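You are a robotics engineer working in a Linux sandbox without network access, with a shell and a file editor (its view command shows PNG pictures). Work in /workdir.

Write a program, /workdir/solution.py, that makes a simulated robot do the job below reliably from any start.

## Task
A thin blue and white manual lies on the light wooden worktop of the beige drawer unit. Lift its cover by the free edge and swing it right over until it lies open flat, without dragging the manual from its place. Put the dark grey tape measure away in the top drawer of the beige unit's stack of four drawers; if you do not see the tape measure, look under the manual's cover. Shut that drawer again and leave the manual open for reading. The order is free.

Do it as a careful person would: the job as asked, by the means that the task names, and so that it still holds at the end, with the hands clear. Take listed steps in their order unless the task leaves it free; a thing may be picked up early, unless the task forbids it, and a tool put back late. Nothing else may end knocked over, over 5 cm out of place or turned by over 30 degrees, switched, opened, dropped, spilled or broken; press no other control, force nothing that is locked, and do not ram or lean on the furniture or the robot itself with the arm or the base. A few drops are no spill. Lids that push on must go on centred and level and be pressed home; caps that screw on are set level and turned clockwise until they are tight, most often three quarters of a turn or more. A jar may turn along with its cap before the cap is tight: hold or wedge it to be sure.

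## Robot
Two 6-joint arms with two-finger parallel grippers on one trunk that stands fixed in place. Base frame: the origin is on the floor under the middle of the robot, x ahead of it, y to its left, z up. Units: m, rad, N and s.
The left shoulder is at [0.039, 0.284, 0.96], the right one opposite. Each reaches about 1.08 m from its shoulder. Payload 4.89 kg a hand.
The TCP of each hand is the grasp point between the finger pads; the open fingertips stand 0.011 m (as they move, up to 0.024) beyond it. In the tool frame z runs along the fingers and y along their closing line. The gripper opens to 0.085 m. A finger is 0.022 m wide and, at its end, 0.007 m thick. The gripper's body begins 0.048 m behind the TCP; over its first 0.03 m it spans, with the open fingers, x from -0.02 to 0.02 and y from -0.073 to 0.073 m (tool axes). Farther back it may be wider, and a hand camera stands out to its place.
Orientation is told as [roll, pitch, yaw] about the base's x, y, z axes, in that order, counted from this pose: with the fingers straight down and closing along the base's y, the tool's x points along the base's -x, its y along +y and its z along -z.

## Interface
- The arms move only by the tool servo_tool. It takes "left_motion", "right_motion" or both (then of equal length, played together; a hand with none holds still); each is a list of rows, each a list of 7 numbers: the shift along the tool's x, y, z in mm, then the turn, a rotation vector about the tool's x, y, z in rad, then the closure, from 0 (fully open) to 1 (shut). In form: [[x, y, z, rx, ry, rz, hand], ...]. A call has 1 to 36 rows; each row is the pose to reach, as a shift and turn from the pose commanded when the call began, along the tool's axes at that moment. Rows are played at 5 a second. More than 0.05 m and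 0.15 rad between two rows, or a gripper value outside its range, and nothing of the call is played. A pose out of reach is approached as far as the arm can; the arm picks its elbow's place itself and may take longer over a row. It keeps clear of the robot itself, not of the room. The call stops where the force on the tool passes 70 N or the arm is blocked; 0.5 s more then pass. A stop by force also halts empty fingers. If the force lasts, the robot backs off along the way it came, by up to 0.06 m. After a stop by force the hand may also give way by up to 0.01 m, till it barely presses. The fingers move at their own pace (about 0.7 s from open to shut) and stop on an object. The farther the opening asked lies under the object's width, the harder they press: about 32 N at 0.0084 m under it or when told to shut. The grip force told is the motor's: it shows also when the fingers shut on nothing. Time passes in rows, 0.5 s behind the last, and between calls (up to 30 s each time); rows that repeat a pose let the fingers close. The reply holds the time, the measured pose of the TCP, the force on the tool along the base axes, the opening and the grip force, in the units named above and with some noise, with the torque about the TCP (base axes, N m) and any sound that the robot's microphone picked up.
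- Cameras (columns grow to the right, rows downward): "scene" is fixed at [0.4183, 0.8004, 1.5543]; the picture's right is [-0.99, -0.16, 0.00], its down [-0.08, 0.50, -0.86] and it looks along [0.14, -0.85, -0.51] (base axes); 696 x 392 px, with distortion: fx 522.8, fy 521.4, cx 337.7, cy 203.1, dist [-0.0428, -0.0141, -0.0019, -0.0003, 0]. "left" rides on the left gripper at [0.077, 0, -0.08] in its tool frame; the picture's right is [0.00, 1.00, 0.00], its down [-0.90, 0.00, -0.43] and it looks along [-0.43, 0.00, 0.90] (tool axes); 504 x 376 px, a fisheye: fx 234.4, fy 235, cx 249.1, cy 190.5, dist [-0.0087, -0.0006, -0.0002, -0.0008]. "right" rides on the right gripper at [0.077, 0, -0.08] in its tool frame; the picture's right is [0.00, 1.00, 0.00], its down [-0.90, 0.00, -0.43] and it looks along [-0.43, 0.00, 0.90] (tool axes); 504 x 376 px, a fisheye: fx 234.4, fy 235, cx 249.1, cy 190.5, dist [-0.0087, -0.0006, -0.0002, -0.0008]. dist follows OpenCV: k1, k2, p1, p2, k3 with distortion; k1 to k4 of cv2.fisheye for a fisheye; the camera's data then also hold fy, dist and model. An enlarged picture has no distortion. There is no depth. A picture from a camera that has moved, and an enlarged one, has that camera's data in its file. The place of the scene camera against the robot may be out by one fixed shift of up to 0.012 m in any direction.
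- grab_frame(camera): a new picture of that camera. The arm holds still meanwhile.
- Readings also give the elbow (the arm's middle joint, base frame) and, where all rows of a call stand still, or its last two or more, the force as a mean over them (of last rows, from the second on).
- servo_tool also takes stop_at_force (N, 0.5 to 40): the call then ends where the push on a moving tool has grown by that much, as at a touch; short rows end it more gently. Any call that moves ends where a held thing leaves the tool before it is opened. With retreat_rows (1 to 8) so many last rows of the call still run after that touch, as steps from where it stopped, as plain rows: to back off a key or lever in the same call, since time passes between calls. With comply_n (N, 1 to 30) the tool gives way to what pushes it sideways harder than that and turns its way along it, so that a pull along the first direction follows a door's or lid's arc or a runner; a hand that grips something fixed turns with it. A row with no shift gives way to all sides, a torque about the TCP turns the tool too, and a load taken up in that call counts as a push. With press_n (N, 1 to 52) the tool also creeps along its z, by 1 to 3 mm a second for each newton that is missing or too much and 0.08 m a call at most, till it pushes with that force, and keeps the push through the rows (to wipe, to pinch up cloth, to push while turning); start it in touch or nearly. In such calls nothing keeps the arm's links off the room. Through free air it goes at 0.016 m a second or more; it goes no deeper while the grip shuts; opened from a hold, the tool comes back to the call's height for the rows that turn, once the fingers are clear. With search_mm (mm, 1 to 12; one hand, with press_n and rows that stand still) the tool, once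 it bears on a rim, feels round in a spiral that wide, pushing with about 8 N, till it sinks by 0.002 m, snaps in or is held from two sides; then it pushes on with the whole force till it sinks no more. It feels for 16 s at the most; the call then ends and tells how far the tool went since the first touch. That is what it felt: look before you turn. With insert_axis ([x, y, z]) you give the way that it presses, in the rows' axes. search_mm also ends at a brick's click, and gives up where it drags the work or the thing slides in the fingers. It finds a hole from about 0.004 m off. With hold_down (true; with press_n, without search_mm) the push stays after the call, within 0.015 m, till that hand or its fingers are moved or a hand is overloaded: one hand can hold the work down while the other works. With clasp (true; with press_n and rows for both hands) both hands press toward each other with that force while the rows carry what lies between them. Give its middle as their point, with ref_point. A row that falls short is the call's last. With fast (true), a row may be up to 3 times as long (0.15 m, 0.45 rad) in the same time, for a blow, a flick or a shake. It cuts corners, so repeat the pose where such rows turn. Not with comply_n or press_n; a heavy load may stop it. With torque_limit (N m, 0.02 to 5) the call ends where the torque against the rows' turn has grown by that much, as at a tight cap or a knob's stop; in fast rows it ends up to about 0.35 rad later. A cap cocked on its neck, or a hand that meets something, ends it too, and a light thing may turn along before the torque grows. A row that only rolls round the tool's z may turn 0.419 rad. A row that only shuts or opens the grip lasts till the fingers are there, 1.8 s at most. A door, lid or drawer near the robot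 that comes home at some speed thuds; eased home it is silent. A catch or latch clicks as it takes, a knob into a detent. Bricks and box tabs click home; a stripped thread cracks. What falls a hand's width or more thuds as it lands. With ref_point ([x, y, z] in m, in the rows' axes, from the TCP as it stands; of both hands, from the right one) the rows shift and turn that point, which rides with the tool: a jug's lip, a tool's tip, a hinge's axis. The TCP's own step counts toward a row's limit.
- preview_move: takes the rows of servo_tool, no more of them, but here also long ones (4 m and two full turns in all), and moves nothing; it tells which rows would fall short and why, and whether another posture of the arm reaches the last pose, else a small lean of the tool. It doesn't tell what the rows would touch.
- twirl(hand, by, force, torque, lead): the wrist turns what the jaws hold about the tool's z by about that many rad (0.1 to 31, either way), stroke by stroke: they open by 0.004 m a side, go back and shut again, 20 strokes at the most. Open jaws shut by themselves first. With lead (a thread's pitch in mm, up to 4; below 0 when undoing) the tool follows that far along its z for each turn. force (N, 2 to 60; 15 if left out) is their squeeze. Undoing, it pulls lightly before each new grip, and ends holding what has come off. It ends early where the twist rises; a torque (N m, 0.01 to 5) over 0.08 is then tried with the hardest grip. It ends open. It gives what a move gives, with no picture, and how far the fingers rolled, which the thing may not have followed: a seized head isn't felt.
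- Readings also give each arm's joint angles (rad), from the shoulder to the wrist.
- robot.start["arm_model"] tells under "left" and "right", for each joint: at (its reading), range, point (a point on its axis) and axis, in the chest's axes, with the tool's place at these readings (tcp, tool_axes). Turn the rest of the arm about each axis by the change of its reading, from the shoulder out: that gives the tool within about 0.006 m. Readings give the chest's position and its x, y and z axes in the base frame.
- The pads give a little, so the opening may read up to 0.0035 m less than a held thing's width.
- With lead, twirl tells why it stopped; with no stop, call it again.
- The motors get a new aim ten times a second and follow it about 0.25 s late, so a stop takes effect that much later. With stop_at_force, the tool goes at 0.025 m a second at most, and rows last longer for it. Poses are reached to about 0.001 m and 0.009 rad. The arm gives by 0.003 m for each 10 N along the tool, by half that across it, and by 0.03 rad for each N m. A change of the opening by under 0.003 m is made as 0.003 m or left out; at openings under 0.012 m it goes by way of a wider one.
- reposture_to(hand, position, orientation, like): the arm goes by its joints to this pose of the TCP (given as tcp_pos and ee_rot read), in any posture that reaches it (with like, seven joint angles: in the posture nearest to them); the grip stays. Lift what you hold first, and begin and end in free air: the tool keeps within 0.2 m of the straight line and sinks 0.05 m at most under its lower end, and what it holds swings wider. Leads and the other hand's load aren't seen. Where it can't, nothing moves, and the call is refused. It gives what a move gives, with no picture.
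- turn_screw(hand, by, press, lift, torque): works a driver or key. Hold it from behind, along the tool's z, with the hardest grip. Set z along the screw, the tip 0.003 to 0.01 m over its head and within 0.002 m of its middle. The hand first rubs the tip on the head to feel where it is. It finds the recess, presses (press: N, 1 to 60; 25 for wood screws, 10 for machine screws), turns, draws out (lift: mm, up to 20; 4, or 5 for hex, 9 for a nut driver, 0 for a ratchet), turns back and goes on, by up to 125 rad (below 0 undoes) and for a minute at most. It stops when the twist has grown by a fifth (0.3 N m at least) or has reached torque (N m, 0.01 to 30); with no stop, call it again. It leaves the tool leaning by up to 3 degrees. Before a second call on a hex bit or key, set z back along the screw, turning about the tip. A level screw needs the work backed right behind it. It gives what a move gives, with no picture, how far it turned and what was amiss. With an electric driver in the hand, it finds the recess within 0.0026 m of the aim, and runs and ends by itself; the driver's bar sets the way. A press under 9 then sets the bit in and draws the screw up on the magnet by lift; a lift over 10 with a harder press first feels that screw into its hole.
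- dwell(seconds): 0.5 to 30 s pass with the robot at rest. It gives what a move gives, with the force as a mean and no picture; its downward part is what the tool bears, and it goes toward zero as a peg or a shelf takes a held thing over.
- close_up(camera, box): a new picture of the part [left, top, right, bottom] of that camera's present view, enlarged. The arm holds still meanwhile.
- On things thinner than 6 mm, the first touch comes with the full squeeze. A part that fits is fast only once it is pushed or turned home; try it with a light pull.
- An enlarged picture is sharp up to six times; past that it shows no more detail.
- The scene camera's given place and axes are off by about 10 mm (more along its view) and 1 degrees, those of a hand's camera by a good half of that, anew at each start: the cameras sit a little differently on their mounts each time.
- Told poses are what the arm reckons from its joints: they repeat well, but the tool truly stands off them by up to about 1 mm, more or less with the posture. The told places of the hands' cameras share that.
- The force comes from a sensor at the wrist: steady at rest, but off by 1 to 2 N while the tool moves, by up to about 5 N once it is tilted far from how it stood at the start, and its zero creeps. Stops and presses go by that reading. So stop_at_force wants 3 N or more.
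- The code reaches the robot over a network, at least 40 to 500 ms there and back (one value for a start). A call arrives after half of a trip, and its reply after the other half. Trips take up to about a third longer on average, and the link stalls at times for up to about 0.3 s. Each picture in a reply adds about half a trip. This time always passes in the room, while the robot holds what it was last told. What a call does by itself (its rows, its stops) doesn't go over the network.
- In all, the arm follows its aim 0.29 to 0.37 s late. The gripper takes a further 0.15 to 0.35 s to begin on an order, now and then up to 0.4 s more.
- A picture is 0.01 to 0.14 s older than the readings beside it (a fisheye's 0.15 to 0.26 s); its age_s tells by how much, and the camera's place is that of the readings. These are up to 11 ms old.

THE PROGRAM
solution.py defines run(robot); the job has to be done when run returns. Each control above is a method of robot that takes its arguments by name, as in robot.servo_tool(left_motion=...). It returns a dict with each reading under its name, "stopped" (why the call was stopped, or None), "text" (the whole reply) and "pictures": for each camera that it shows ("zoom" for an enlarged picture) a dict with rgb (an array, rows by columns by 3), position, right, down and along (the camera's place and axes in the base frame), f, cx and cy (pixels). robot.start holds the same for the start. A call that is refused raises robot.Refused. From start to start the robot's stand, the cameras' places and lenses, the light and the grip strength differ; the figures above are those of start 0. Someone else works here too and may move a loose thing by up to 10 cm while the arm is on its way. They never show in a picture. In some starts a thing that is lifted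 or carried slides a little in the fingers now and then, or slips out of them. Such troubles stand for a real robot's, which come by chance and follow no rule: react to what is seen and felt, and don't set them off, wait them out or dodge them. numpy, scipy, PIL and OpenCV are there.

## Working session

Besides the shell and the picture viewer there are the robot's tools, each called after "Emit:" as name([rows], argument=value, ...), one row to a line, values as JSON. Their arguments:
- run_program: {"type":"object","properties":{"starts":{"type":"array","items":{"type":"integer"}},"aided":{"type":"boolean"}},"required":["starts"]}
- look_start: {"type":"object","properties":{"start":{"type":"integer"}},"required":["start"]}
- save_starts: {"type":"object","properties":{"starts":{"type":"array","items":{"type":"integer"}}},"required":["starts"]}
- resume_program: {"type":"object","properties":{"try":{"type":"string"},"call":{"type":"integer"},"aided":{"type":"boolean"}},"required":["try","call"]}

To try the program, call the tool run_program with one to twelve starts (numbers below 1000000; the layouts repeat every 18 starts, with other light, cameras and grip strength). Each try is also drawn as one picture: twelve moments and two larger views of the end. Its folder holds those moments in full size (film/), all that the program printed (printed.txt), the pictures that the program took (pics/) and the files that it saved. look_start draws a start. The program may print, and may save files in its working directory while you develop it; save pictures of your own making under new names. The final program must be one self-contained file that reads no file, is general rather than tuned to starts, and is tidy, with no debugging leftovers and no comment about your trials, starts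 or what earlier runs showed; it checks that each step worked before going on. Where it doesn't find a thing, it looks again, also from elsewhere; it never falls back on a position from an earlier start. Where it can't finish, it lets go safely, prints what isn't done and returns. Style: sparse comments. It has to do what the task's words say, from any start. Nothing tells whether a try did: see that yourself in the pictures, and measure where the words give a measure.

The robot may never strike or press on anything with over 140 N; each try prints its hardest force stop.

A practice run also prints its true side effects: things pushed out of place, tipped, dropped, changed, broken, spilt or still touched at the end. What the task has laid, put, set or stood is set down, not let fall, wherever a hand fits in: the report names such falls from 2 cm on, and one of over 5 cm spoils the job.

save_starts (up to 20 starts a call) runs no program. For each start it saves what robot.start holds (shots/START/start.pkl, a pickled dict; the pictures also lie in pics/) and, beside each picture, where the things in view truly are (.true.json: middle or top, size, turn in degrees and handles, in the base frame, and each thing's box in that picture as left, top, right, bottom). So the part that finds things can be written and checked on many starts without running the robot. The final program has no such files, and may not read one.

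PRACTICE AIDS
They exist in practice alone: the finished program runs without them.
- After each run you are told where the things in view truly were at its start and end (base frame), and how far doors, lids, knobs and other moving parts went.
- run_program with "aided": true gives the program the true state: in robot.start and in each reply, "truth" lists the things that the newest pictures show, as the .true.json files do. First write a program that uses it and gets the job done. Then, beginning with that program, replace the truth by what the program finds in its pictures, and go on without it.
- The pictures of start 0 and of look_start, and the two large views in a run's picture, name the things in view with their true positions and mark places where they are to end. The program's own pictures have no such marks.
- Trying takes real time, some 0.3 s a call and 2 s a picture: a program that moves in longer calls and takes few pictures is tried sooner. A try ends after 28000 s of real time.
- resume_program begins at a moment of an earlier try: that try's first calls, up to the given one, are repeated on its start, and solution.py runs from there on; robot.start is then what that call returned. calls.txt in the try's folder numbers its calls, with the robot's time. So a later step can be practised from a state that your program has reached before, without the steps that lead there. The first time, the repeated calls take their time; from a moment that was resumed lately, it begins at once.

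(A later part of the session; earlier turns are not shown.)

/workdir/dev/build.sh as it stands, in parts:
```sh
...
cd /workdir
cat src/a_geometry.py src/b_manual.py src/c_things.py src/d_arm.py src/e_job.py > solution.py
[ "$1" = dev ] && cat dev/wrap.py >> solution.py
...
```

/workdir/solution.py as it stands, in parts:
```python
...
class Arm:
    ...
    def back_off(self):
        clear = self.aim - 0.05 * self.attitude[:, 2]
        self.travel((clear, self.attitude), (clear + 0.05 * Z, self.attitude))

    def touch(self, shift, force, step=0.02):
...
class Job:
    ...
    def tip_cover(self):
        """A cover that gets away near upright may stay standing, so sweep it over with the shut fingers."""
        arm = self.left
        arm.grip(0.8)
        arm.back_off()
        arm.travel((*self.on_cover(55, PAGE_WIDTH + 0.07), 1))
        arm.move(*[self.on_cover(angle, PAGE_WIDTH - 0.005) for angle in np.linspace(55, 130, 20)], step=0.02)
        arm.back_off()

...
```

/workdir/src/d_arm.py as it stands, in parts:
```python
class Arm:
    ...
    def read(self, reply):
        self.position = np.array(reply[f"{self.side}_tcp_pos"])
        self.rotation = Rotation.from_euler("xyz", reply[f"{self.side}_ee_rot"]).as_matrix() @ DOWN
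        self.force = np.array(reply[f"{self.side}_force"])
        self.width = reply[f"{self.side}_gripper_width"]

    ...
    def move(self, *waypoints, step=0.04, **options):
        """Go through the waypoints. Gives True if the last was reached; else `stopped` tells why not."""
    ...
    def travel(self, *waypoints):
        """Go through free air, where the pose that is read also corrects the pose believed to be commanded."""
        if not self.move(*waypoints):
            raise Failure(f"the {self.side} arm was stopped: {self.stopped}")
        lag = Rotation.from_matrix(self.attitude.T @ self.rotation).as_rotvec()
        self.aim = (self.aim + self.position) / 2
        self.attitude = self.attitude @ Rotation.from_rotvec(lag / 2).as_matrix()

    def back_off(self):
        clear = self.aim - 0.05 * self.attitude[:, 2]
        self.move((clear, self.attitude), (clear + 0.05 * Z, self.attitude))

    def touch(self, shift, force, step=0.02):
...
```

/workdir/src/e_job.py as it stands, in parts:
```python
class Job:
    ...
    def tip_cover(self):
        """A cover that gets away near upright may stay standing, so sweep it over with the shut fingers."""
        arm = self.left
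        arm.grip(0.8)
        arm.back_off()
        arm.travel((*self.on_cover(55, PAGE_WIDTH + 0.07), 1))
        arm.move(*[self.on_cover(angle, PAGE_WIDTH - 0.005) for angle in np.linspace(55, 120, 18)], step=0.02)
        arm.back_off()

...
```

```bash
cd /workdir; python3 - <<'E'
import re
p='src/d_arm.py'; s=open(p).read()
s=s.replace("""        self.travel((clear, self.attitude), (clear + 0.05 * Z, self.attitude))
""","""        self.move((clear, self.attitude), (clear + 0.05 * Z, self.attitude))
""")
open(p,'w').write(s)
p='src/e_job.py'; s=open(p).read()
s=s.replace("np.linspace(55, 130, 20)","np.linspace(55, 120, 18)")
open(p,'w').write(s)
E
cat dev/fault.py dev/fbuild.sh dev/build.sh; cat src/a_geometry.py src/b_manual.py src/c_things.py
```

```text
# test harness: plays mishaps into the calls, to try the recovery paths
_run2 = run
def run(robot):
    import inspect, collections
    n = collections.Counter()
    def lose(key, rows, upto, out_mm, opened, extra=None):
        r = robot.servo_tool(**{key: rows[:upto]})
        if extra: r = robot.servo_tool(**{key: extra})
        robot.servo_tool(**{key: [[0, 0, 0, 0, 0, 0, opened]] * 3})
        robot.servo_tool(**{key: [[0, 0, -out_mm / 2, 0, 0, 0, opened], [0, 0, -out_mm, 0, 0, 0, opened]]})
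        r = robot.servo_tool(**{key: [[0, 0, 0, 0, 0, 0, 1]] * 3})
        r['stopped'] = 'FAULT the held thing left the tool'
        return r
    class F:
        Refused = robot.Refused; start = robot.start
        def __getattr__(s, name): return getattr(robot, name)
        def servo_tool(s, **kw):
            who = [f.function for f in inspect.stack()[1:8]]
            key = [k for k in kw if k.endswith('motion')][0]; rows = kw[key]
            if 'swing_cover' in who and rows[0][6] == 1 and len(rows) > 20:
                n['swing'] += 1
                if n['swing'] <= len(FAULT.get('swing', [])): return lose(key, rows, FAULT['swing'][n['swing'] - 1], 20, .8)
            if 'pull_drawer' in who and 'shift' in who:
                n['pull'] += 1
                if n['pull'] in FAULT.get('pull', []): return lose(key, rows, 3, 22, .64)
            if 'set_in_drawer' in who and 'touch' not in who and 'grip' not in who:
                n['carry'] += 1
                if n['carry'] <= len(FAULT.get('carry', [])):
                    share, rv = FAULT['carry'][n['carry'] - 1]
                    k = int(np.ceil(np.linalg.norm(rv) / .12))
                    return lose(key, rows, max(1, int(share * len(rows))), 1, 0, [[0, 0, 0, *(np.array(rv) * (i + 1) / k).tolist(), 1] for i in range(k)])
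            return robot.servo_tool(**kw)
    pc, po = Job.pinch_cover, Job.pull_off_catch
    def pinch(self):
        n['pinch'] += 1
        if n['pinch'] <= len(FAULT.get('pinch', [])):
            global lies_in_place
            keep, lies_in_place = lies_in_place, lambda *a: True
            self.manual = Manual(self.manual.pose + FAULT['pinch'][n['pinch'] - 1])
            try: return pc(self)
            finally: lies_in_place = keep
        return pc(self)
    def off(self, brace):
        n['catch'] += 1
        return po(self, -0.002 if n['catch'] <= FAULT.get('catch', 0) else brace)
    Job.pinch_cover, Job.pull_off_catch = pinch, off
    try: _run2(F())
    finally: Job.pinch_cover, Job.pull_off_catch = pc, po
#!/bin/sh
cd /workdir; dev/build.sh dev; echo "FAULT = $1" >> solution.py; cat dev/fault.py >> solution.py; python3 -m py_compile solution.py
#!/bin/sh
cd /workdir
cat src/a_geometry.py src/b_manual.py src/c_things.py src/d_arm.py src/e_job.py > solution.py
[ "$1" = dev ] && cat dev/wrap.py >> solution.py
python3 -m py_compile solution.py && wc -l solution.py
"""Open the manual, put the tape measure away in the top drawer and shut the drawer."""
from contextlib import suppress
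from itertools import chain, product

import cv2
import numpy as np
from scipy.ndimage import gaussian_filter, map_coordinates
from scipy.optimize import least_squares, minimize
from scipy.spatial.transform import Rotation

X, Y, Z = np.eye(3)
DOWN = np.diag([-1.0, 1.0, -1.0])
FULL_OPENING = 0.085

# Sizes of the things, in m.
PAGE_LENGTH, PAGE_WIDTH, HINGE_HEIGHT, BAND_DEPTH = 0.210, 0.148, 0.004, 0.043
TAPE_SIZE, DISC_RADIUS = np.array([0.070, 0.060, 0.030]), 0.0175
HANDLE_WIDTH, HANDLE_HEIGHT, HANDLE_DEPTH, HANDLE_BAR = 0.108, 0.054, 0.016, 0.014
DRAWER_WIDTH, FLOOR_BELOW_BAR = 0.43, 0.074


class Failure(Exception):
    """A step could not be done."""


def rot(axis, degrees):
    return Rotation.from_euler(axis, degrees, degrees=True).as_matrix()


def tool_frame(z, x):
    return np.column_stack([x, np.cross(z, x), z])


def heading(vector):
    return np.degrees(np.arctan2(vector[1], vector[0]))


def wrap(degrees, period=360):
    return (degrees + period / 2) % period - period / 2


def box_corners(size):
    return np.array(list(product((-0.5, 0.5), repeat=3))) * size


class View:
    """A hand camera's picture. `mount` is the camera's shift and turn off its told place."""

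    def __init__(self, picture, mount):
        self.picture, self.mount = picture, mount
        self.rgb = np.asarray(picture["rgb"], np.float32)
        self.size = np.array(self.rgb.shape[1::-1])
        self.focal = np.array([picture["f"], picture.get("fy", picture["f"])])
        self.centre = np.array([picture["cx"], picture["cy"]])
        self.fisheye = picture.get("model") == "fisheye"

    def placement(self, mount=None):
        mount = self.mount if mount is None else mount
        axes = np.column_stack([self.picture[k] for k in ("right", "down", "along")])
        return self.picture["position"] + axes @ mount[:3], axes @ Rotation.from_rotvec(mount[3:]).as_matrix()

    def lens_gain(self, angle):
        return np.polyval([*self.picture["dist"][::-1], 1], np.minimum(angle, 1.6) ** 2)

    def project(self, points, mount=None):
        position, axes = self.placement(mount)
        local = (np.asarray(points) - position) @ axes
        if self.fisheye:
            radius = np.hypot(local[..., :1], local[..., 1:2]) + 1e-12
            angle = np.arctan2(radius, local[..., 2:])
            scale = angle * self.lens_gain(angle) / radius
        else:
            scale = 1 / np.maximum(local[..., 2:], 1e-3)
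        return self.centre + self.focal * local[..., :2] * scale

    def rays(self, pixels):
        flat = (np.asarray(pixels, float) - self.centre) / self.focal
        radius = np.linalg.norm(flat, axis=-1, keepdims=True) + 1e-12
        angle = radius / self.lens_gain(radius / self.lens_gain(radius)) if self.fisheye else np.arctan(radius)
        return np.concatenate([flat / radius * np.sin(angle), np.cos(angle)], -1) @ self.placement()[1].T

    def on_plane(self, pixels, point, normal=Z):
        position, rays = self.placement()[0], self.rays(pixels)
        return position + rays * ((point - position) @ normal / (rays @ normal))[..., None]

    def colours(self, points):
        """The colours at a grid of points; black where the picture does not reach."""
        pixels = self.project(points).astype(np.float32)
        return cv2.remap(self.rgb, pixels[..., 0], pixels[..., 1], cv2.INTER_LINEAR)


def grid(origin, u, us, v, vs):
    return origin + np.asarray(us)[:, None, None] * u + np.asarray(vs)[None, :, None] * v


def contrast(rgb, first, second):
    return (rgb[..., first] - rgb[..., second]) / (rgb[..., first] + rgb[..., second] + 10)


def is_blue(rgb, strength=0.25):
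    return (contrast(rgb, 2, 0) > strength) & (contrast(rgb, 2, 1) > strength / 4) & (rgb[..., 2] > 70)


def is_white(rgb):
    return (rgb.min(-1) > 0.72 * rgb.max(-1)) & (rgb.min(-1) > 110)


def is_red(rgb):
    redness = rgb[..., 0] - rgb[..., 1]
    return (redness > 45) & (np.abs(rgb[..., 1] - rgb[..., 2]) < 0.35 * redness)


def is_wood(rgb):
    return (contrast(rgb, 0, 2) > 0.12) & (contrast(rgb, 1, 2) > 0.08) & (contrast(rgb, 0, 1) > -0.02)


def morph(mask, operation, size):
    kernel = cv2.getStructuringElement(cv2.MORPH_ELLIPSE, (int(size) | 1,) * 2)
    return cv2.morphologyEx(mask.astype(np.uint8), operation, kernel)


def blobs(mask, min_area):
    """The outlines of a mask's patches, the largest first."""
    outlines = cv2.findContours(mask.astype(np.uint8), cv2.RETR_EXTERNAL, cv2.CHAIN_APPROX_NONE)[0]
    outlines = sorted(outlines, key=cv2.contourArea, reverse=True)
    return [o[:, 0].astype(np.float32) for o in outlines if cv2.contourArea(o) >= min_area]


def fit_outline(view, outline, shape, guess, scale):
    """Fit the convex hull of the points shape(pose) to an outline. Gives the pose and the miss in px."""
    turns = np.linspace(0, 2 * np.pi, 32, endpoint=False)
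    directions = np.array([np.cos(turns), np.sin(turns)])
    reach = (outline @ directions).max(0) + 0.5

    def misses(pose):
        return (view.project(shape(pose)) @ directions).max(0) - reach

    fit = least_squares(misses, guess, x_scale=scale, loss="soft_l1", f_scale=2.0, max_nfev=40)
    return fit.x, np.abs(fit.fun).mean()


class Manual:
    """The manual's pose: the middle of its hinge, the hinge's heading and the cover's angle."""

    SCALE = np.array([0.01, 0.01, 0.01, 5.0, 5.0])

    def __init__(self, pose):
        self.pose = np.array(pose, float)
        self.hinge, self.yaw, self.angle = self.pose[:3], pose[3], pose[4]
        self.axes = rot("z", self.yaw)
        self.along, self.across = self.axes[:, 0], self.axes[:, 1]
        self.worktop = self.hinge[2] - HINGE_HEIGHT

    def outward(self, angle):
        return np.cos(np.radians(angle)) * self.across + np.sin(np.radians(angle)) * Z

    def leaf(self, angle, length=PAGE_LENGTH, rim=0.0):
        """The corners of a leaf at this angle, from the head end of the hinge on."""
        lengthwise = np.array([[rim], [length], [length], [rim]]) - PAGE_LENGTH / 2
        crosswise = np.array([[rim], [rim], [PAGE_WIDTH - rim], [PAGE_WIDTH - rim]])
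        return self.hinge + lengthwise * self.along + crosswise * self.outward(angle)

    def cover(self):
        return self.leaf(self.angle) + 0.001 * self.outward(self.angle + 90)

    def band(self):
        return self.leaf(self.angle, BAND_DEPTH, 0.001) + 0.001 * self.outward(self.angle + 90)

    def back(self):
        return self.leaf(0) - 0.003 * Z

    def corners(self):
        return np.vstack([self.cover(), self.back()])

    def edges(self, face_up):
        """Points on the edges, each with one toward the whiter side and one along the edge."""
        cover, back, band = self.cover(), self.back(), self.band()
        sides = [(cover, i, 1) for i in (1, 2)] + [(back, i, 1) for i in (1, 2, 3)]
        if face_up:
            sides += [(cover, 0, 1)] + [(band, i, -1) for i in range(4)]
        else:
            sides += [(cover, 3, 1)]
        triples = []
        for quad, i, sign in sides:
            start, end = quad[i], quad[(i + 1) % 4]
            points = start + np.linspace(0.06, 0.94, 16)[:, None] * (end - start)
            inward = sign * 0.002 * (quad[i - 1] - start)
            triples.append(np.stack([points, points + inward, points + 0.002 * (end - start)], 1))
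        return np.vstack(triples)

    def likeness(self, view):
        """How much of the cover looks as it should in this view, from 0 to 1."""
        crosswise = np.linspace(0.01, PAGE_WIDTH - 0.01, 12)
        head = self.cover()[0]

        def strip(start, end):
            return view.colours(grid(head, self.along, np.linspace(start, end, 8), self.outward(self.angle), crosswise))

        if self.angle > 90:
            return is_white(strip(0.01, PAGE_LENGTH - 0.01)).mean()
        blank = (is_white(strip(0.048, 0.065)).mean() + is_white(strip(0.11, 0.16)).mean()) / 2
        return min(is_blue(strip(0.005, BAND_DEPTH - 0.005)).mean() / 0.6, blank)


def blue_patches(view):
    """Boxes round the blue patches of a wide view, those with most white about them first."""
    blue = is_blue(view.rgb, 0.15)
    paper = is_white(view.rgb) & (view.rgb.min(-1) > 0.85 * np.percentile(view.rgb.min(-1), 90))
    patches = []
    for outline in blobs(morph(blue, cv2.MORPH_CLOSE, 5), 25):
        middle, span = outline.mean(0), max(np.ptp(outline, axis=0).max(), 36)
        low, high = np.maximum(middle - 0.8 * span, 0).astype(int), (middle + 0.8 * span).astype(int)
        window = np.s_[low[1]:high[1], low[0]:high[0]]
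        score = paper[window].mean() * min(is_wood(view.rgb[window]).mean(), 0.3)
        patches.append((score, np.array([middle - 1.5 * span, middle + 1.5 * span])))
    return [box for score, box in sorted(patches, key=lambda patch: -patch[0]) if score > 0.002]


def spot_manual(view):
    """The manual with its cover still down, found by the cover's blue band; None if it is not in view."""
    best, best_score = None, 0.5
    position = view.placement()[0]
    for outline in blobs(morph(is_blue(view.rgb), cv2.MORPH_CLOSE, 3), 300)[:3]:
        ends = view.rays(cv2.boxPoints(cv2.minAreaRect(outline)))
        middle = position + PAGE_WIDTH / np.linalg.norm(ends[0] - ends[2]) * view.rays(outline.mean(0))
        for yaw in (0, 90, 180, 270):
            hinge = middle - Manual([0, 0, 0, yaw, 30]).band().mean(0)
            pose, miss = fit_outline(view, outline, lambda p: Manual(p).band(), [*hinge, yaw, 30], Manual.SCALE)
            manual = Manual([*pose[:3], wrap(pose[3]), pose[4]])
            score = manual.likeness(view) - 0.1 * miss
            if -10 < manual.angle < 80 and manual.worktop < position[2] - 0.08 and score > best_score:
                best, best_score = manual, score
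    return best


def match_edges(view, manual, face_up, mount, reach):
    """Find the manual's edges near where they are expected. Gives their numbers, pixels and normals."""
    pixels = view.project(manual.edges(face_up), mount)
    at, inward, tangent = pixels[:, 0], pixels[:, 1] - pixels[:, 0], pixels[:, 2] - pixels[:, 0]
    normal = tangent[:, ::-1] * [1, -1] / np.linalg.norm(tangent, axis=1, keepdims=True)
    normal *= np.sign((normal * inward).sum(1, keepdims=True))
    steps = np.arange(-reach - 1, reach + 1.01, 0.25)
    line = at[:, None] + steps[:, None] * normal[:, None]
    profile = map_coordinates(gaussian_filter(view.rgb.min(-1), 0.8), [line[..., 1], line[..., 0]], order=1)
    rise = profile[:, 8:] - profile[:, :-8]
    peak = (rise * np.exp(-0.5 * (steps[4:-4] / reach) ** 2)).argmax(1)
    strong = rise[np.arange(len(at)), peak] > 14
    inside = ((line > 1) & (line < view.size - 2)).all((1, 2))
    cover = view.project(manual.cover(), mount).astype(np.float32)
    hidden = np.array([cv2.pointPolygonTest(cover, tuple(p), True) > -3 for p in at])
    hidden[:32] = hidden[80:] = False
    found = np.flatnonzero(strong & inside & ~hidden)
    return found, (at + steps[4:-4][peak, None] * normal)[found], normal[found]


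def fit_manual(views, manual, calibrate=False, reaches=(16, 10, 6, 4, 3)):
    """Fit the manual's edges in all views, and with `calibrate` the camera's mount too."""
    mount, face_up = views[0].mount, manual.angle < 90
    spread = np.array([0.005] * 3 + [0.01] * 3)
    for reach in reaches:
        matches = [match_edges(view, manual, face_up, mount, reach) for view in views]

        def misses(x):
            points = Manual(x[:5]).edges(face_up)[:, 0]
            parts = [((view.project(points[found], x[5:] if calibrate else mount) - pixels) * normals).sum(1)
                     for view, (found, pixels, normals) in zip(views, matches)]
            return np.concatenate([*parts, (x[:5] - manual.pose) / Manual.SCALE / 5, x[5:] / spread[:len(x) - 5]])

        fit = least_squares(misses, np.r_[manual.pose, mount] if calibrate else manual.pose, loss="cauchy",
                            f_scale=reach / 4, x_scale=np.r_[Manual.SCALE, spread] if calibrate else Manual.SCALE,
                            max_nfev=15)
        manual, mount = Manual(fit.x[:5]), fit.x[5:] if calibrate else mount
    count = sum(len(match[0]) for match in matches)
    agreement = (np.abs(fit.fun[:count]) < 1.5).sum() / len(views) / len(manual.edges(face_up))
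    return manual, mount, agreement


def lies_in_place(view, manual):
    """Whether the side and the head of the manual's back leaf are where they were measured."""
    found, pixels, _ = match_edges(view, manual, True, view.mount, 8)
    close = found[np.linalg.norm(pixels - view.project(manual.edges(True)[found, 0]), axis=1) < 6]
    return all((close // 16 == side).sum() >= 6 for side in (3, 4))


def worktop_front(view, manual):
    """A point on the front of the unit and the unit's axes (x into it), from the long edges before the manual."""
    centre = manual.back().mean(0)
    depths = np.arange(-0.12, view.placement()[0][0] - centre[0] + 0.05, -0.002)
    if len(depths) < 20:
        return None

    def steps(yaw):
        axes = rot("z", yaw)
        rgb = view.colours(grid(centre, axes[:, 0], depths, axes[:, 1], np.arange(-0.4, 0.3, 0.005)))
        shade = np.log(cv2.GaussianBlur(rgb, (0, 0), 1) + 20)
        return np.linalg.norm(np.median(shade[4:] - shade[:-4], axis=1), axis=1)

    yaw = max(np.arange(-30, 30.1, 1), key=lambda yaw: (steps(yaw) ** 2).sum())
    yaw = max(yaw + np.arange(-1, 1.01, 0.1), key=lambda yaw: (steps(yaw) ** 2).sum())
    edges = np.flatnonzero(steps(yaw) > 0.3)
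    if not len(edges):
        return None
    axes = rot("z", yaw)
    return centre + (depths[edges[0] + 2] + 0.015) * axes[:, 0], axes


def stack_top_handle(view, front, axes):
    """The middle of the top handle in a stack of handles; None if no stack is seen."""
    step = 0.003
    points = grid(front, -Z, np.arange(0.05, 0.75, step), axes[:, 1], np.arange(-0.9, 0.6, step))
    rgb = cv2.GaussianBlur(view.colours(points), (0, 0), 0.8)
    beige = cv2.medianBlur(np.clip(rgb, 0, 255).astype(np.uint8), 61).astype(np.float32)
    brown = (rgb[..., 2] < 0.68 * beige[..., 2]) & (contrast(rgb, 0, 2) > contrast(beige, 0, 2) + 0.08)
    handles = []
    for outline in blobs(morph(morph(brown, cv2.MORPH_CLOSE, 3), cv2.MORPH_OPEN, 7), 120):
        width, height = np.ptp(outline, axis=0) * step
        square = cv2.contourArea(outline) * step ** 2 > 0.7 * width * height
        if square and 0.7 < width / HANDLE_WIDTH < 1.5 and 0.65 < height / HANDLE_HEIGHT < 2.2:
            column, row = ((outline.min(0) + outline.max(0)) / 2).astype(int)
            handles.append(points[row, column])
    stacks = [[other for other in handles if abs((other - handle) @ axes[:, 1]) < 0.025] for handle in handles]
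    for stack in sorted(stacks, key=len, reverse=True):
        top = max(stack, key=lambda point: point[2])
        if len(stack) >= 3 and 0.08 < front[2] - top[2] < 0.18:
            return top
    return None


def handle_corners(middle, axes):
    corners = box_corners([HANDLE_DEPTH, HANDLE_WIDTH, HANDLE_HEIGHT])
    return middle + np.vstack([corners * [1, 0.94, 1], corners * [1, 1, 0.88]]) @ axes.T


def measure_handle(view, guess, axes):
    """The middle of the handle that a close view shows near `guess`; None if there is none."""
    expected = view.project(guess)
    rgb = cv2.GaussianBlur(view.rgb, (0, 0), 1)
    tint = contrast(rgb, 0, 2)
    brown = (tint > np.median(tint) + 0.18) & (contrast(rgb, 0, 1) > 0.1)
    outlines = blobs(morph(morph(brown, cv2.MORPH_CLOSE, 5), cv2.MORPH_OPEN, 11), 3000)
    for outline in sorted(outlines, key=lambda o: np.linalg.norm(o.mean(0) - expected)):
        middle, miss = fit_outline(view, outline, lambda p: handle_corners(p, axes), guess, 0.01)
        if miss < 5 and np.all(np.abs((middle - guess) @ axes) < [0.06, 0.05, 0.05]):
            return middle
    return None


def tape_corners(pose, level):
    """Points round the tape measure's rounded case, lying at (x, y, yaw) on this level."""
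    rounded = [box_corners(TAPE_SIZE - 0.01 * (1 - axis)) for axis in (X, Y, Z)]
    return [pose[0], pose[1], level + TAPE_SIZE[2] / 2] + np.vstack(rounded) @ rot("z", pose[2]).T


def spot_tape(view, level):
    """Places on this level where a red disc lies on something dark, the likeliest first."""
    top = (level + TAPE_SIZE[2]) * Z
    turns = np.linspace(0, 2 * np.pi, 24, endpoint=False)
    circle = np.stack([np.cos(turns), np.sin(turns), 0 * turns], 1)
    found = []
    for outline in blobs(morph(is_red(view.rgb), cv2.MORPH_CLOSE, 3), 25):
        rim = view.on_plane(outline, top)
        middle = (rim.min(0) + rim.max(0)) / 2
        size = np.percentile(np.linalg.norm(rim - middle, axis=1), 75) / DISC_RADIUS
        if not 0.6 < size < 1.4 or (middle - view.placement()[0]) @ view.rays(outline[0]) < 0:
            continue
        disc, ring = view.colours(middle + np.array([0.013, 0.025])[:, None, None] * circle)
        red, green = np.median(disc[:, 0]), np.percentile(disc[:, 1], 25)
        grey = (ring[:, 0] < 0.88 * red) & (np.ptp(ring, axis=1) < 0.45 * (red - green)) & (ring.max(1) > 0)
        if grey.mean() > 0.7:
            found.append((abs(size - 1) + 1 - grey.mean(), middle))
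    return [middle for _, middle in sorted(found, key=lambda item: item[0])]


def measure_tape(view, guess, level):
    """The tape measure's (x, y, yaw), fitted to its dark outline near `guess`; None if it does not lie there."""
    top = np.array([guess[0], guess[1], level + TAPE_SIZE[2]])
    millimetre = np.linalg.norm(view.project(top + 0.001 * view.placement()[1][:, 0]) - view.project(top))
    red = gaussian_filter(view.rgb[..., 0], max(0.6, 0.9 * millimetre))
    along = np.linspace(0.1, 0.9, 6)[:, None, None]

    def sharpness(pose, reach):
        hull = cv2.convexHull(view.project(tape_corners(pose, level)).astype(np.float32))[:, 0]
        sides = np.roll(hull, -1, 0) - hull
        lengths = np.linalg.norm(sides, axis=1) + 1e-9
        outward = sides[:, ::-1] * [1, -1] / lengths[:, None] * reach * max(millimetre, 0.7)
        rim = hull + along * sides
        outer, inner = (map_coordinates(red, (rim + sign * outward).T[::-1], order=1) for sign in (1, -1))
        return np.average(np.tanh(3 * (outer - inner) / (outer + inner + 1)).mean(1), weights=lengths)

    def refine(pose, reach):
        simplex = pose + np.vstack([[0, 0, 0], np.diag([0.001, 0.001, 3]) * reach])
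        return minimize(lambda p: -sharpness(p, reach), pose, method="Nelder-Mead",
                        options={"initial_simplex": simplex, "maxfev": 70}).x

    yaw = max(range(0, 180, 10), key=lambda yaw: sharpness([*top[:2], yaw], 5))
    poses = [refine(refine(np.array([*top[:2], start]), 4), 2) for start in (yaw, yaw + 90)]
    pose = max(poses, key=lambda pose: sharpness(pose, 2))
    if sharpness(pose, 3) < 0.45 or np.linalg.norm(pose[:2] - top[:2]) > 0.015:
        return None
    return np.array([pose[0], pose[1], wrap(pose[2], 180)])


def clearest_spot(view, origin, axes, depths, sides):
    """The middle of the barest piece of a pale floor, within these ranges from `origin`; None if all is taken."""
    step, margin = 0.001, 0.06
    points = grid(origin, axes[:, 0], np.arange(depths[0] - margin, depths[1] + margin, step),
                  axes[:, 1], np.arange(sides[0] - margin, sides[1] + margin, step))
    rgb = view.colours(points)
    shade = np.log(rgb.mean(-1) + 20)
    clutter = np.minimum(np.abs(gaussian_filter(shade, 1.5) - gaussian_filter(shade, 4)) / 0.02, 1)
    clutter[rgb.mean(-1) < 60] = 1
    border = int(margin / step)
    inner = np.s_[border:-border, border:-border]
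    load = gaussian_filter(cv2.blur(clutter, (100, 80)), 8)[inner]
    best = np.unravel_index(load.argmin(), load.shape)
    return points[inner][best] if load[best] < 0.6 else None
```

```bash
cd /workdir; dev/fbuild.sh "dict(swing=[8,15])"
```

```text
952 solution.py
```

Emit:
run_program(starts=[50,49,48])

```text
start 50: the program ran to its end; ended at 233 s after 151 calls; force stops 0; side effects: none; picture: runs/021_start50/film.png
truly, at the start (base frame, m): manual cover middle [0.93, 0.139, 0.924], turned to 32.7 degrees (shut 0.0, open 178.0); beige unit top drawer middle [0.952, -0.161, 0.742], slid to 0.0 (shut 0.0, open 0.4); tape measure middle [0.938, 0.155, 0.899], turned 0.0 degrees
truly, at the end (base frame, m): manual cover middle [0.93, 0.0, 0.888], turned to 178.0 degrees (shut 0.0, open 178.0); beige unit top drawer middle [0.952, -0.161, 0.742], slid to -0.0 (shut 0.0, open 0.4); tape measure middle [0.914, -0.269, 0.728], turned 0.0 degrees; spanner middle [0.875, -0.055, 0.716], turned -92.0 degrees; spanner middle [0.919, -0.06, 0.716], turned -90.0 degrees; spanner middle [0.966, -0.076, 0.716], turned -89.0 degrees; beige unit second drawer middle [0.954, -0.161, 0.606], slid to 0.0 (shut 0.0, open 0.4)
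truly, parts that move: manual cover turns from 0 (shut) to 178 (open) degrees: 32.7 at the start, 32.7 to 178 on the way, 178 at the end; beige unit top drawer slides from 0 (shut) to 400 (open) mm: 0 at the start, 0 to 276.6 on the way, -0 at the end; beige unit wide drawer slides from 0 (shut) to 400 (open) mm: 0 at the start, 0 to 0 on the way, 0 at the end; lower left rack third row third drawer slides from 0 (shut) to 122 (open) mm: -0 at the start, -0 to -0 on the way, -0 at the end; lower left rack second row third drawer slides from 0 (shut) to 122 (open) mm: 0 at the start, 0 to 0 on the way, 0 at the end; lower left rack top row third drawer slides from 0 (shut) to 122 (open) mm: -0 at the start, -0 to -0 on the way, -0 at the end; lower left rack bottom row third drawer slides from 0 (shut) to 122 (open) mm: 0 at the start, 0 to 0 on the way, 0 at the end; lower right rack third row first drawer slides from 0 (shut) to 122 (open) mm: -0 at the start, -0 to -0 on the way, -0 at the end

start 49: the program ran to its end; ended at 205 s after 151 calls; force stops 0; side effects: none; picture: runs/021_start49/film.png
truly, at the start (base frame, m): manual cover middle [0.93, 0.189, 0.924], turned to 32.7 degrees (shut 0.0, open 178.0); beige unit top drawer middle [0.952, -0.111, 0.742], slid to 0.0 (shut 0.0, open 0.4); tape measure middle [0.938, 0.205, 0.899], turned 0.0 degrees
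truly, at the end (base frame, m): manual cover middle [0.931, 0.05, 0.888], turned to 178.0 degrees (shut 0.0, open 178.0); beige unit top drawer middle [0.952, -0.111, 0.742], slid to -0.0 (shut 0.0, open 0.4); tape measure middle [0.914, -0.221, 0.728], turned 0.0 degrees; spanner middle [0.875, -0.005, 0.716], turned -92.0 degrees; spanner middle [0.919, -0.01, 0.716], turned -90.0 degrees; spanner middle [0.966, -0.026, 0.716], turned -89.0 degrees; beige unit second drawer middle [0.954, -0.111, 0.606], slid to 0.0 (shut 0.0, open 0.4)
truly, parts that move: manual cover turns from 0 (shut) to 178 (open) degrees: 32.7 at the start, 32.7 to 178 on the way, 178 at the end; beige unit top drawer slides from 0 (shut) to 400 (open) mm: 0 at the start, 0 to 276.4 on the way, -0 at the end; beige unit wide drawer slides from 0 (shut) to 400 (open) mm: 0 at the start, 0 to 0 on the way, 0 at the end; lower left rack third row third drawer slides from 0 (shut) to 122 (open) mm: -0 at the start, -0 to -0 on the way, -0 at the end; lower left rack second row third drawer slides from 0 (shut) to 122 (open) mm: 0 at the start, 0 to 0 on the way, 0 at the end; lower left rack top row third drawer slides from 0 (shut) to 122 (open) mm: -0 at the start, -0 to -0 on the way, -0 at the end; lower left rack bottom row third drawer slides from 0 (shut) to 122 (open) mm: 0 at the start, 0 to 0 on the way, 0 at the end; lower right rack third row first drawer slides from 0 (shut) to 122 (open) mm: -0 at the start, -0 to -0 on the way, -0 at the end

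start 48: the program ran to its end; ended at 229 s after 151 calls; force stops 0; side effects: none; picture: runs/021_start48/film.png
truly, at the start (base frame, m): manual cover middle [0.88, 0.139, 0.924], turned to 32.7 degrees (shut 0.0, open 178.0); beige unit top drawer middle [0.902, -0.161, 0.742], slid to 0.0 (shut 0.0, open 0.4); tape measure middle [0.888, 0.155, 0.899], turned 0.0 degrees
truly, at the end (base frame, m): manual cover middle [0.879, 0.0, 0.888], turned to 178.0 degrees (shut 0.0, open 178.0); beige unit top drawer middle [0.902, -0.161, 0.742], slid to -0.0 (shut 0.0, open 0.4); tape measure middle [0.862, -0.269, 0.728], turned -1.0 degrees; spanner middle [0.825, -0.055, 0.716], turned -92.0 degrees; spanner middle [0.869, -0.06, 0.716], turned -90.0 degrees; spanner middle [0.916, -0.076, 0.716], turned -89.0 degrees; beige unit second drawer middle [0.904, -0.161, 0.606], slid to 0.0 (shut 0.0, open 0.4)
truly, parts that move: manual cover turns from 0 (shut) to 178 (open) degrees: 32.7 at the start, 32.7 to 178 on the way, 178 at the end; beige unit top drawer slides from 0 (shut) to 400 (open) mm: 0 at the start, 0 to 277.1 on the way, -0 at the end; beige unit wide drawer slides from 0 (shut) to 400 (open) mm: 0 at the start, 0 to 0 on the way, 0 at the end; lower left rack third row third drawer slides from 0 (shut) to 122 (open) mm: -0 at the start, -0 to -0 on the way, -0 at the end; lower left rack second row third drawer slides from 0 (shut) to 122 (open) mm: 0 at the start, 0 to 0 on the way, 0 at the end; lower left rack top row third drawer slides from 0 (shut) to 122 (open) mm: -0 at the start, -0 to -0 on the way, -0 at the end; lower left rack bottom row third drawer slides from 0 (shut) to 122 (open) mm: 0 at the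 start, 0 to 0 on the way, 0 at the end; lower right rack third row first drawer slides from 0 (shut) to 122 (open) mm: -0 at the start, -0 to -0 on the way, -0 at the end
```

```bash
cd /workdir; dev/build.sh; awk 'length>120{print FILENAME": "FNR": "length}' solution.py; python3 -m pyflakes solution.py 2>&1 | head; python3 - <<'E'
import ast,re,collections
s=open('/workdir/solution.py').read()
t=ast.parse(s)
names=set()
for n in ast.walk(t):
    if isinstance(n,(ast.FunctionDef,ast.ClassDef)): names.add(n.name)
    if isinstance(n,ast.Name) and isinstance(n.ctx,ast.Store): names.add(n.id)
    if isinstance(n,ast.Attribute) and isinstance(n.ctx,ast.Store): names.add(n.attr)
    if isinstance(n,ast.alias): names.add(n.asname or n.name)
    if isinstance(n,ast.arg): names.add(n.arg)
for k in sorted(names):
    if len(re.findall(r'\b'+re.escape(k)+r'\b',s))<2: print('once:',k)
E
grep -n "#\|print\|open(\|truth\|FAULT\|pickle" solution.py; tail -20 solution.py; md5sum solution.py
```

```text
917 solution.py
python3.13: No module named pyflakes
once: run
15:# Sizes of the things, in m.
555:    # The manual
564:            if self.lies_open():
646:    def lies_open(self):
657:            still_open = self.lies_open()
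662:    # The drawer
799:    # The tape measure
915:            print(f"Not done: {name}: {reason}")
            if arm.width > 0.02:
                arm.touch(-0.25 * Z, 4)
            arm.grip(self.ROUND_TAPE)
        if self.manual and arm.aim[2] < self.manual.worktop + 0.12:
            arm.shift((self.manual.worktop + 0.13 - arm.aim[2]) * Z)


def run(robot):
    job = Job(robot)
    steps = (("opening the manual", job.open_manual),
             ("putting the tape measure away", job.stow_tape),
             ("leaving the manual open", job.leave_manual),
             ("shutting the drawer", job.shut_drawer))
    for name, step in steps:
        try:
            step()
        except Exception as reason:
            print(f"Not done: {name}: {reason}")
            with suppress(robot.Refused):
                job.let_go()
9daaba1062ec4aa8b3edef348061de8e  solution.py
```

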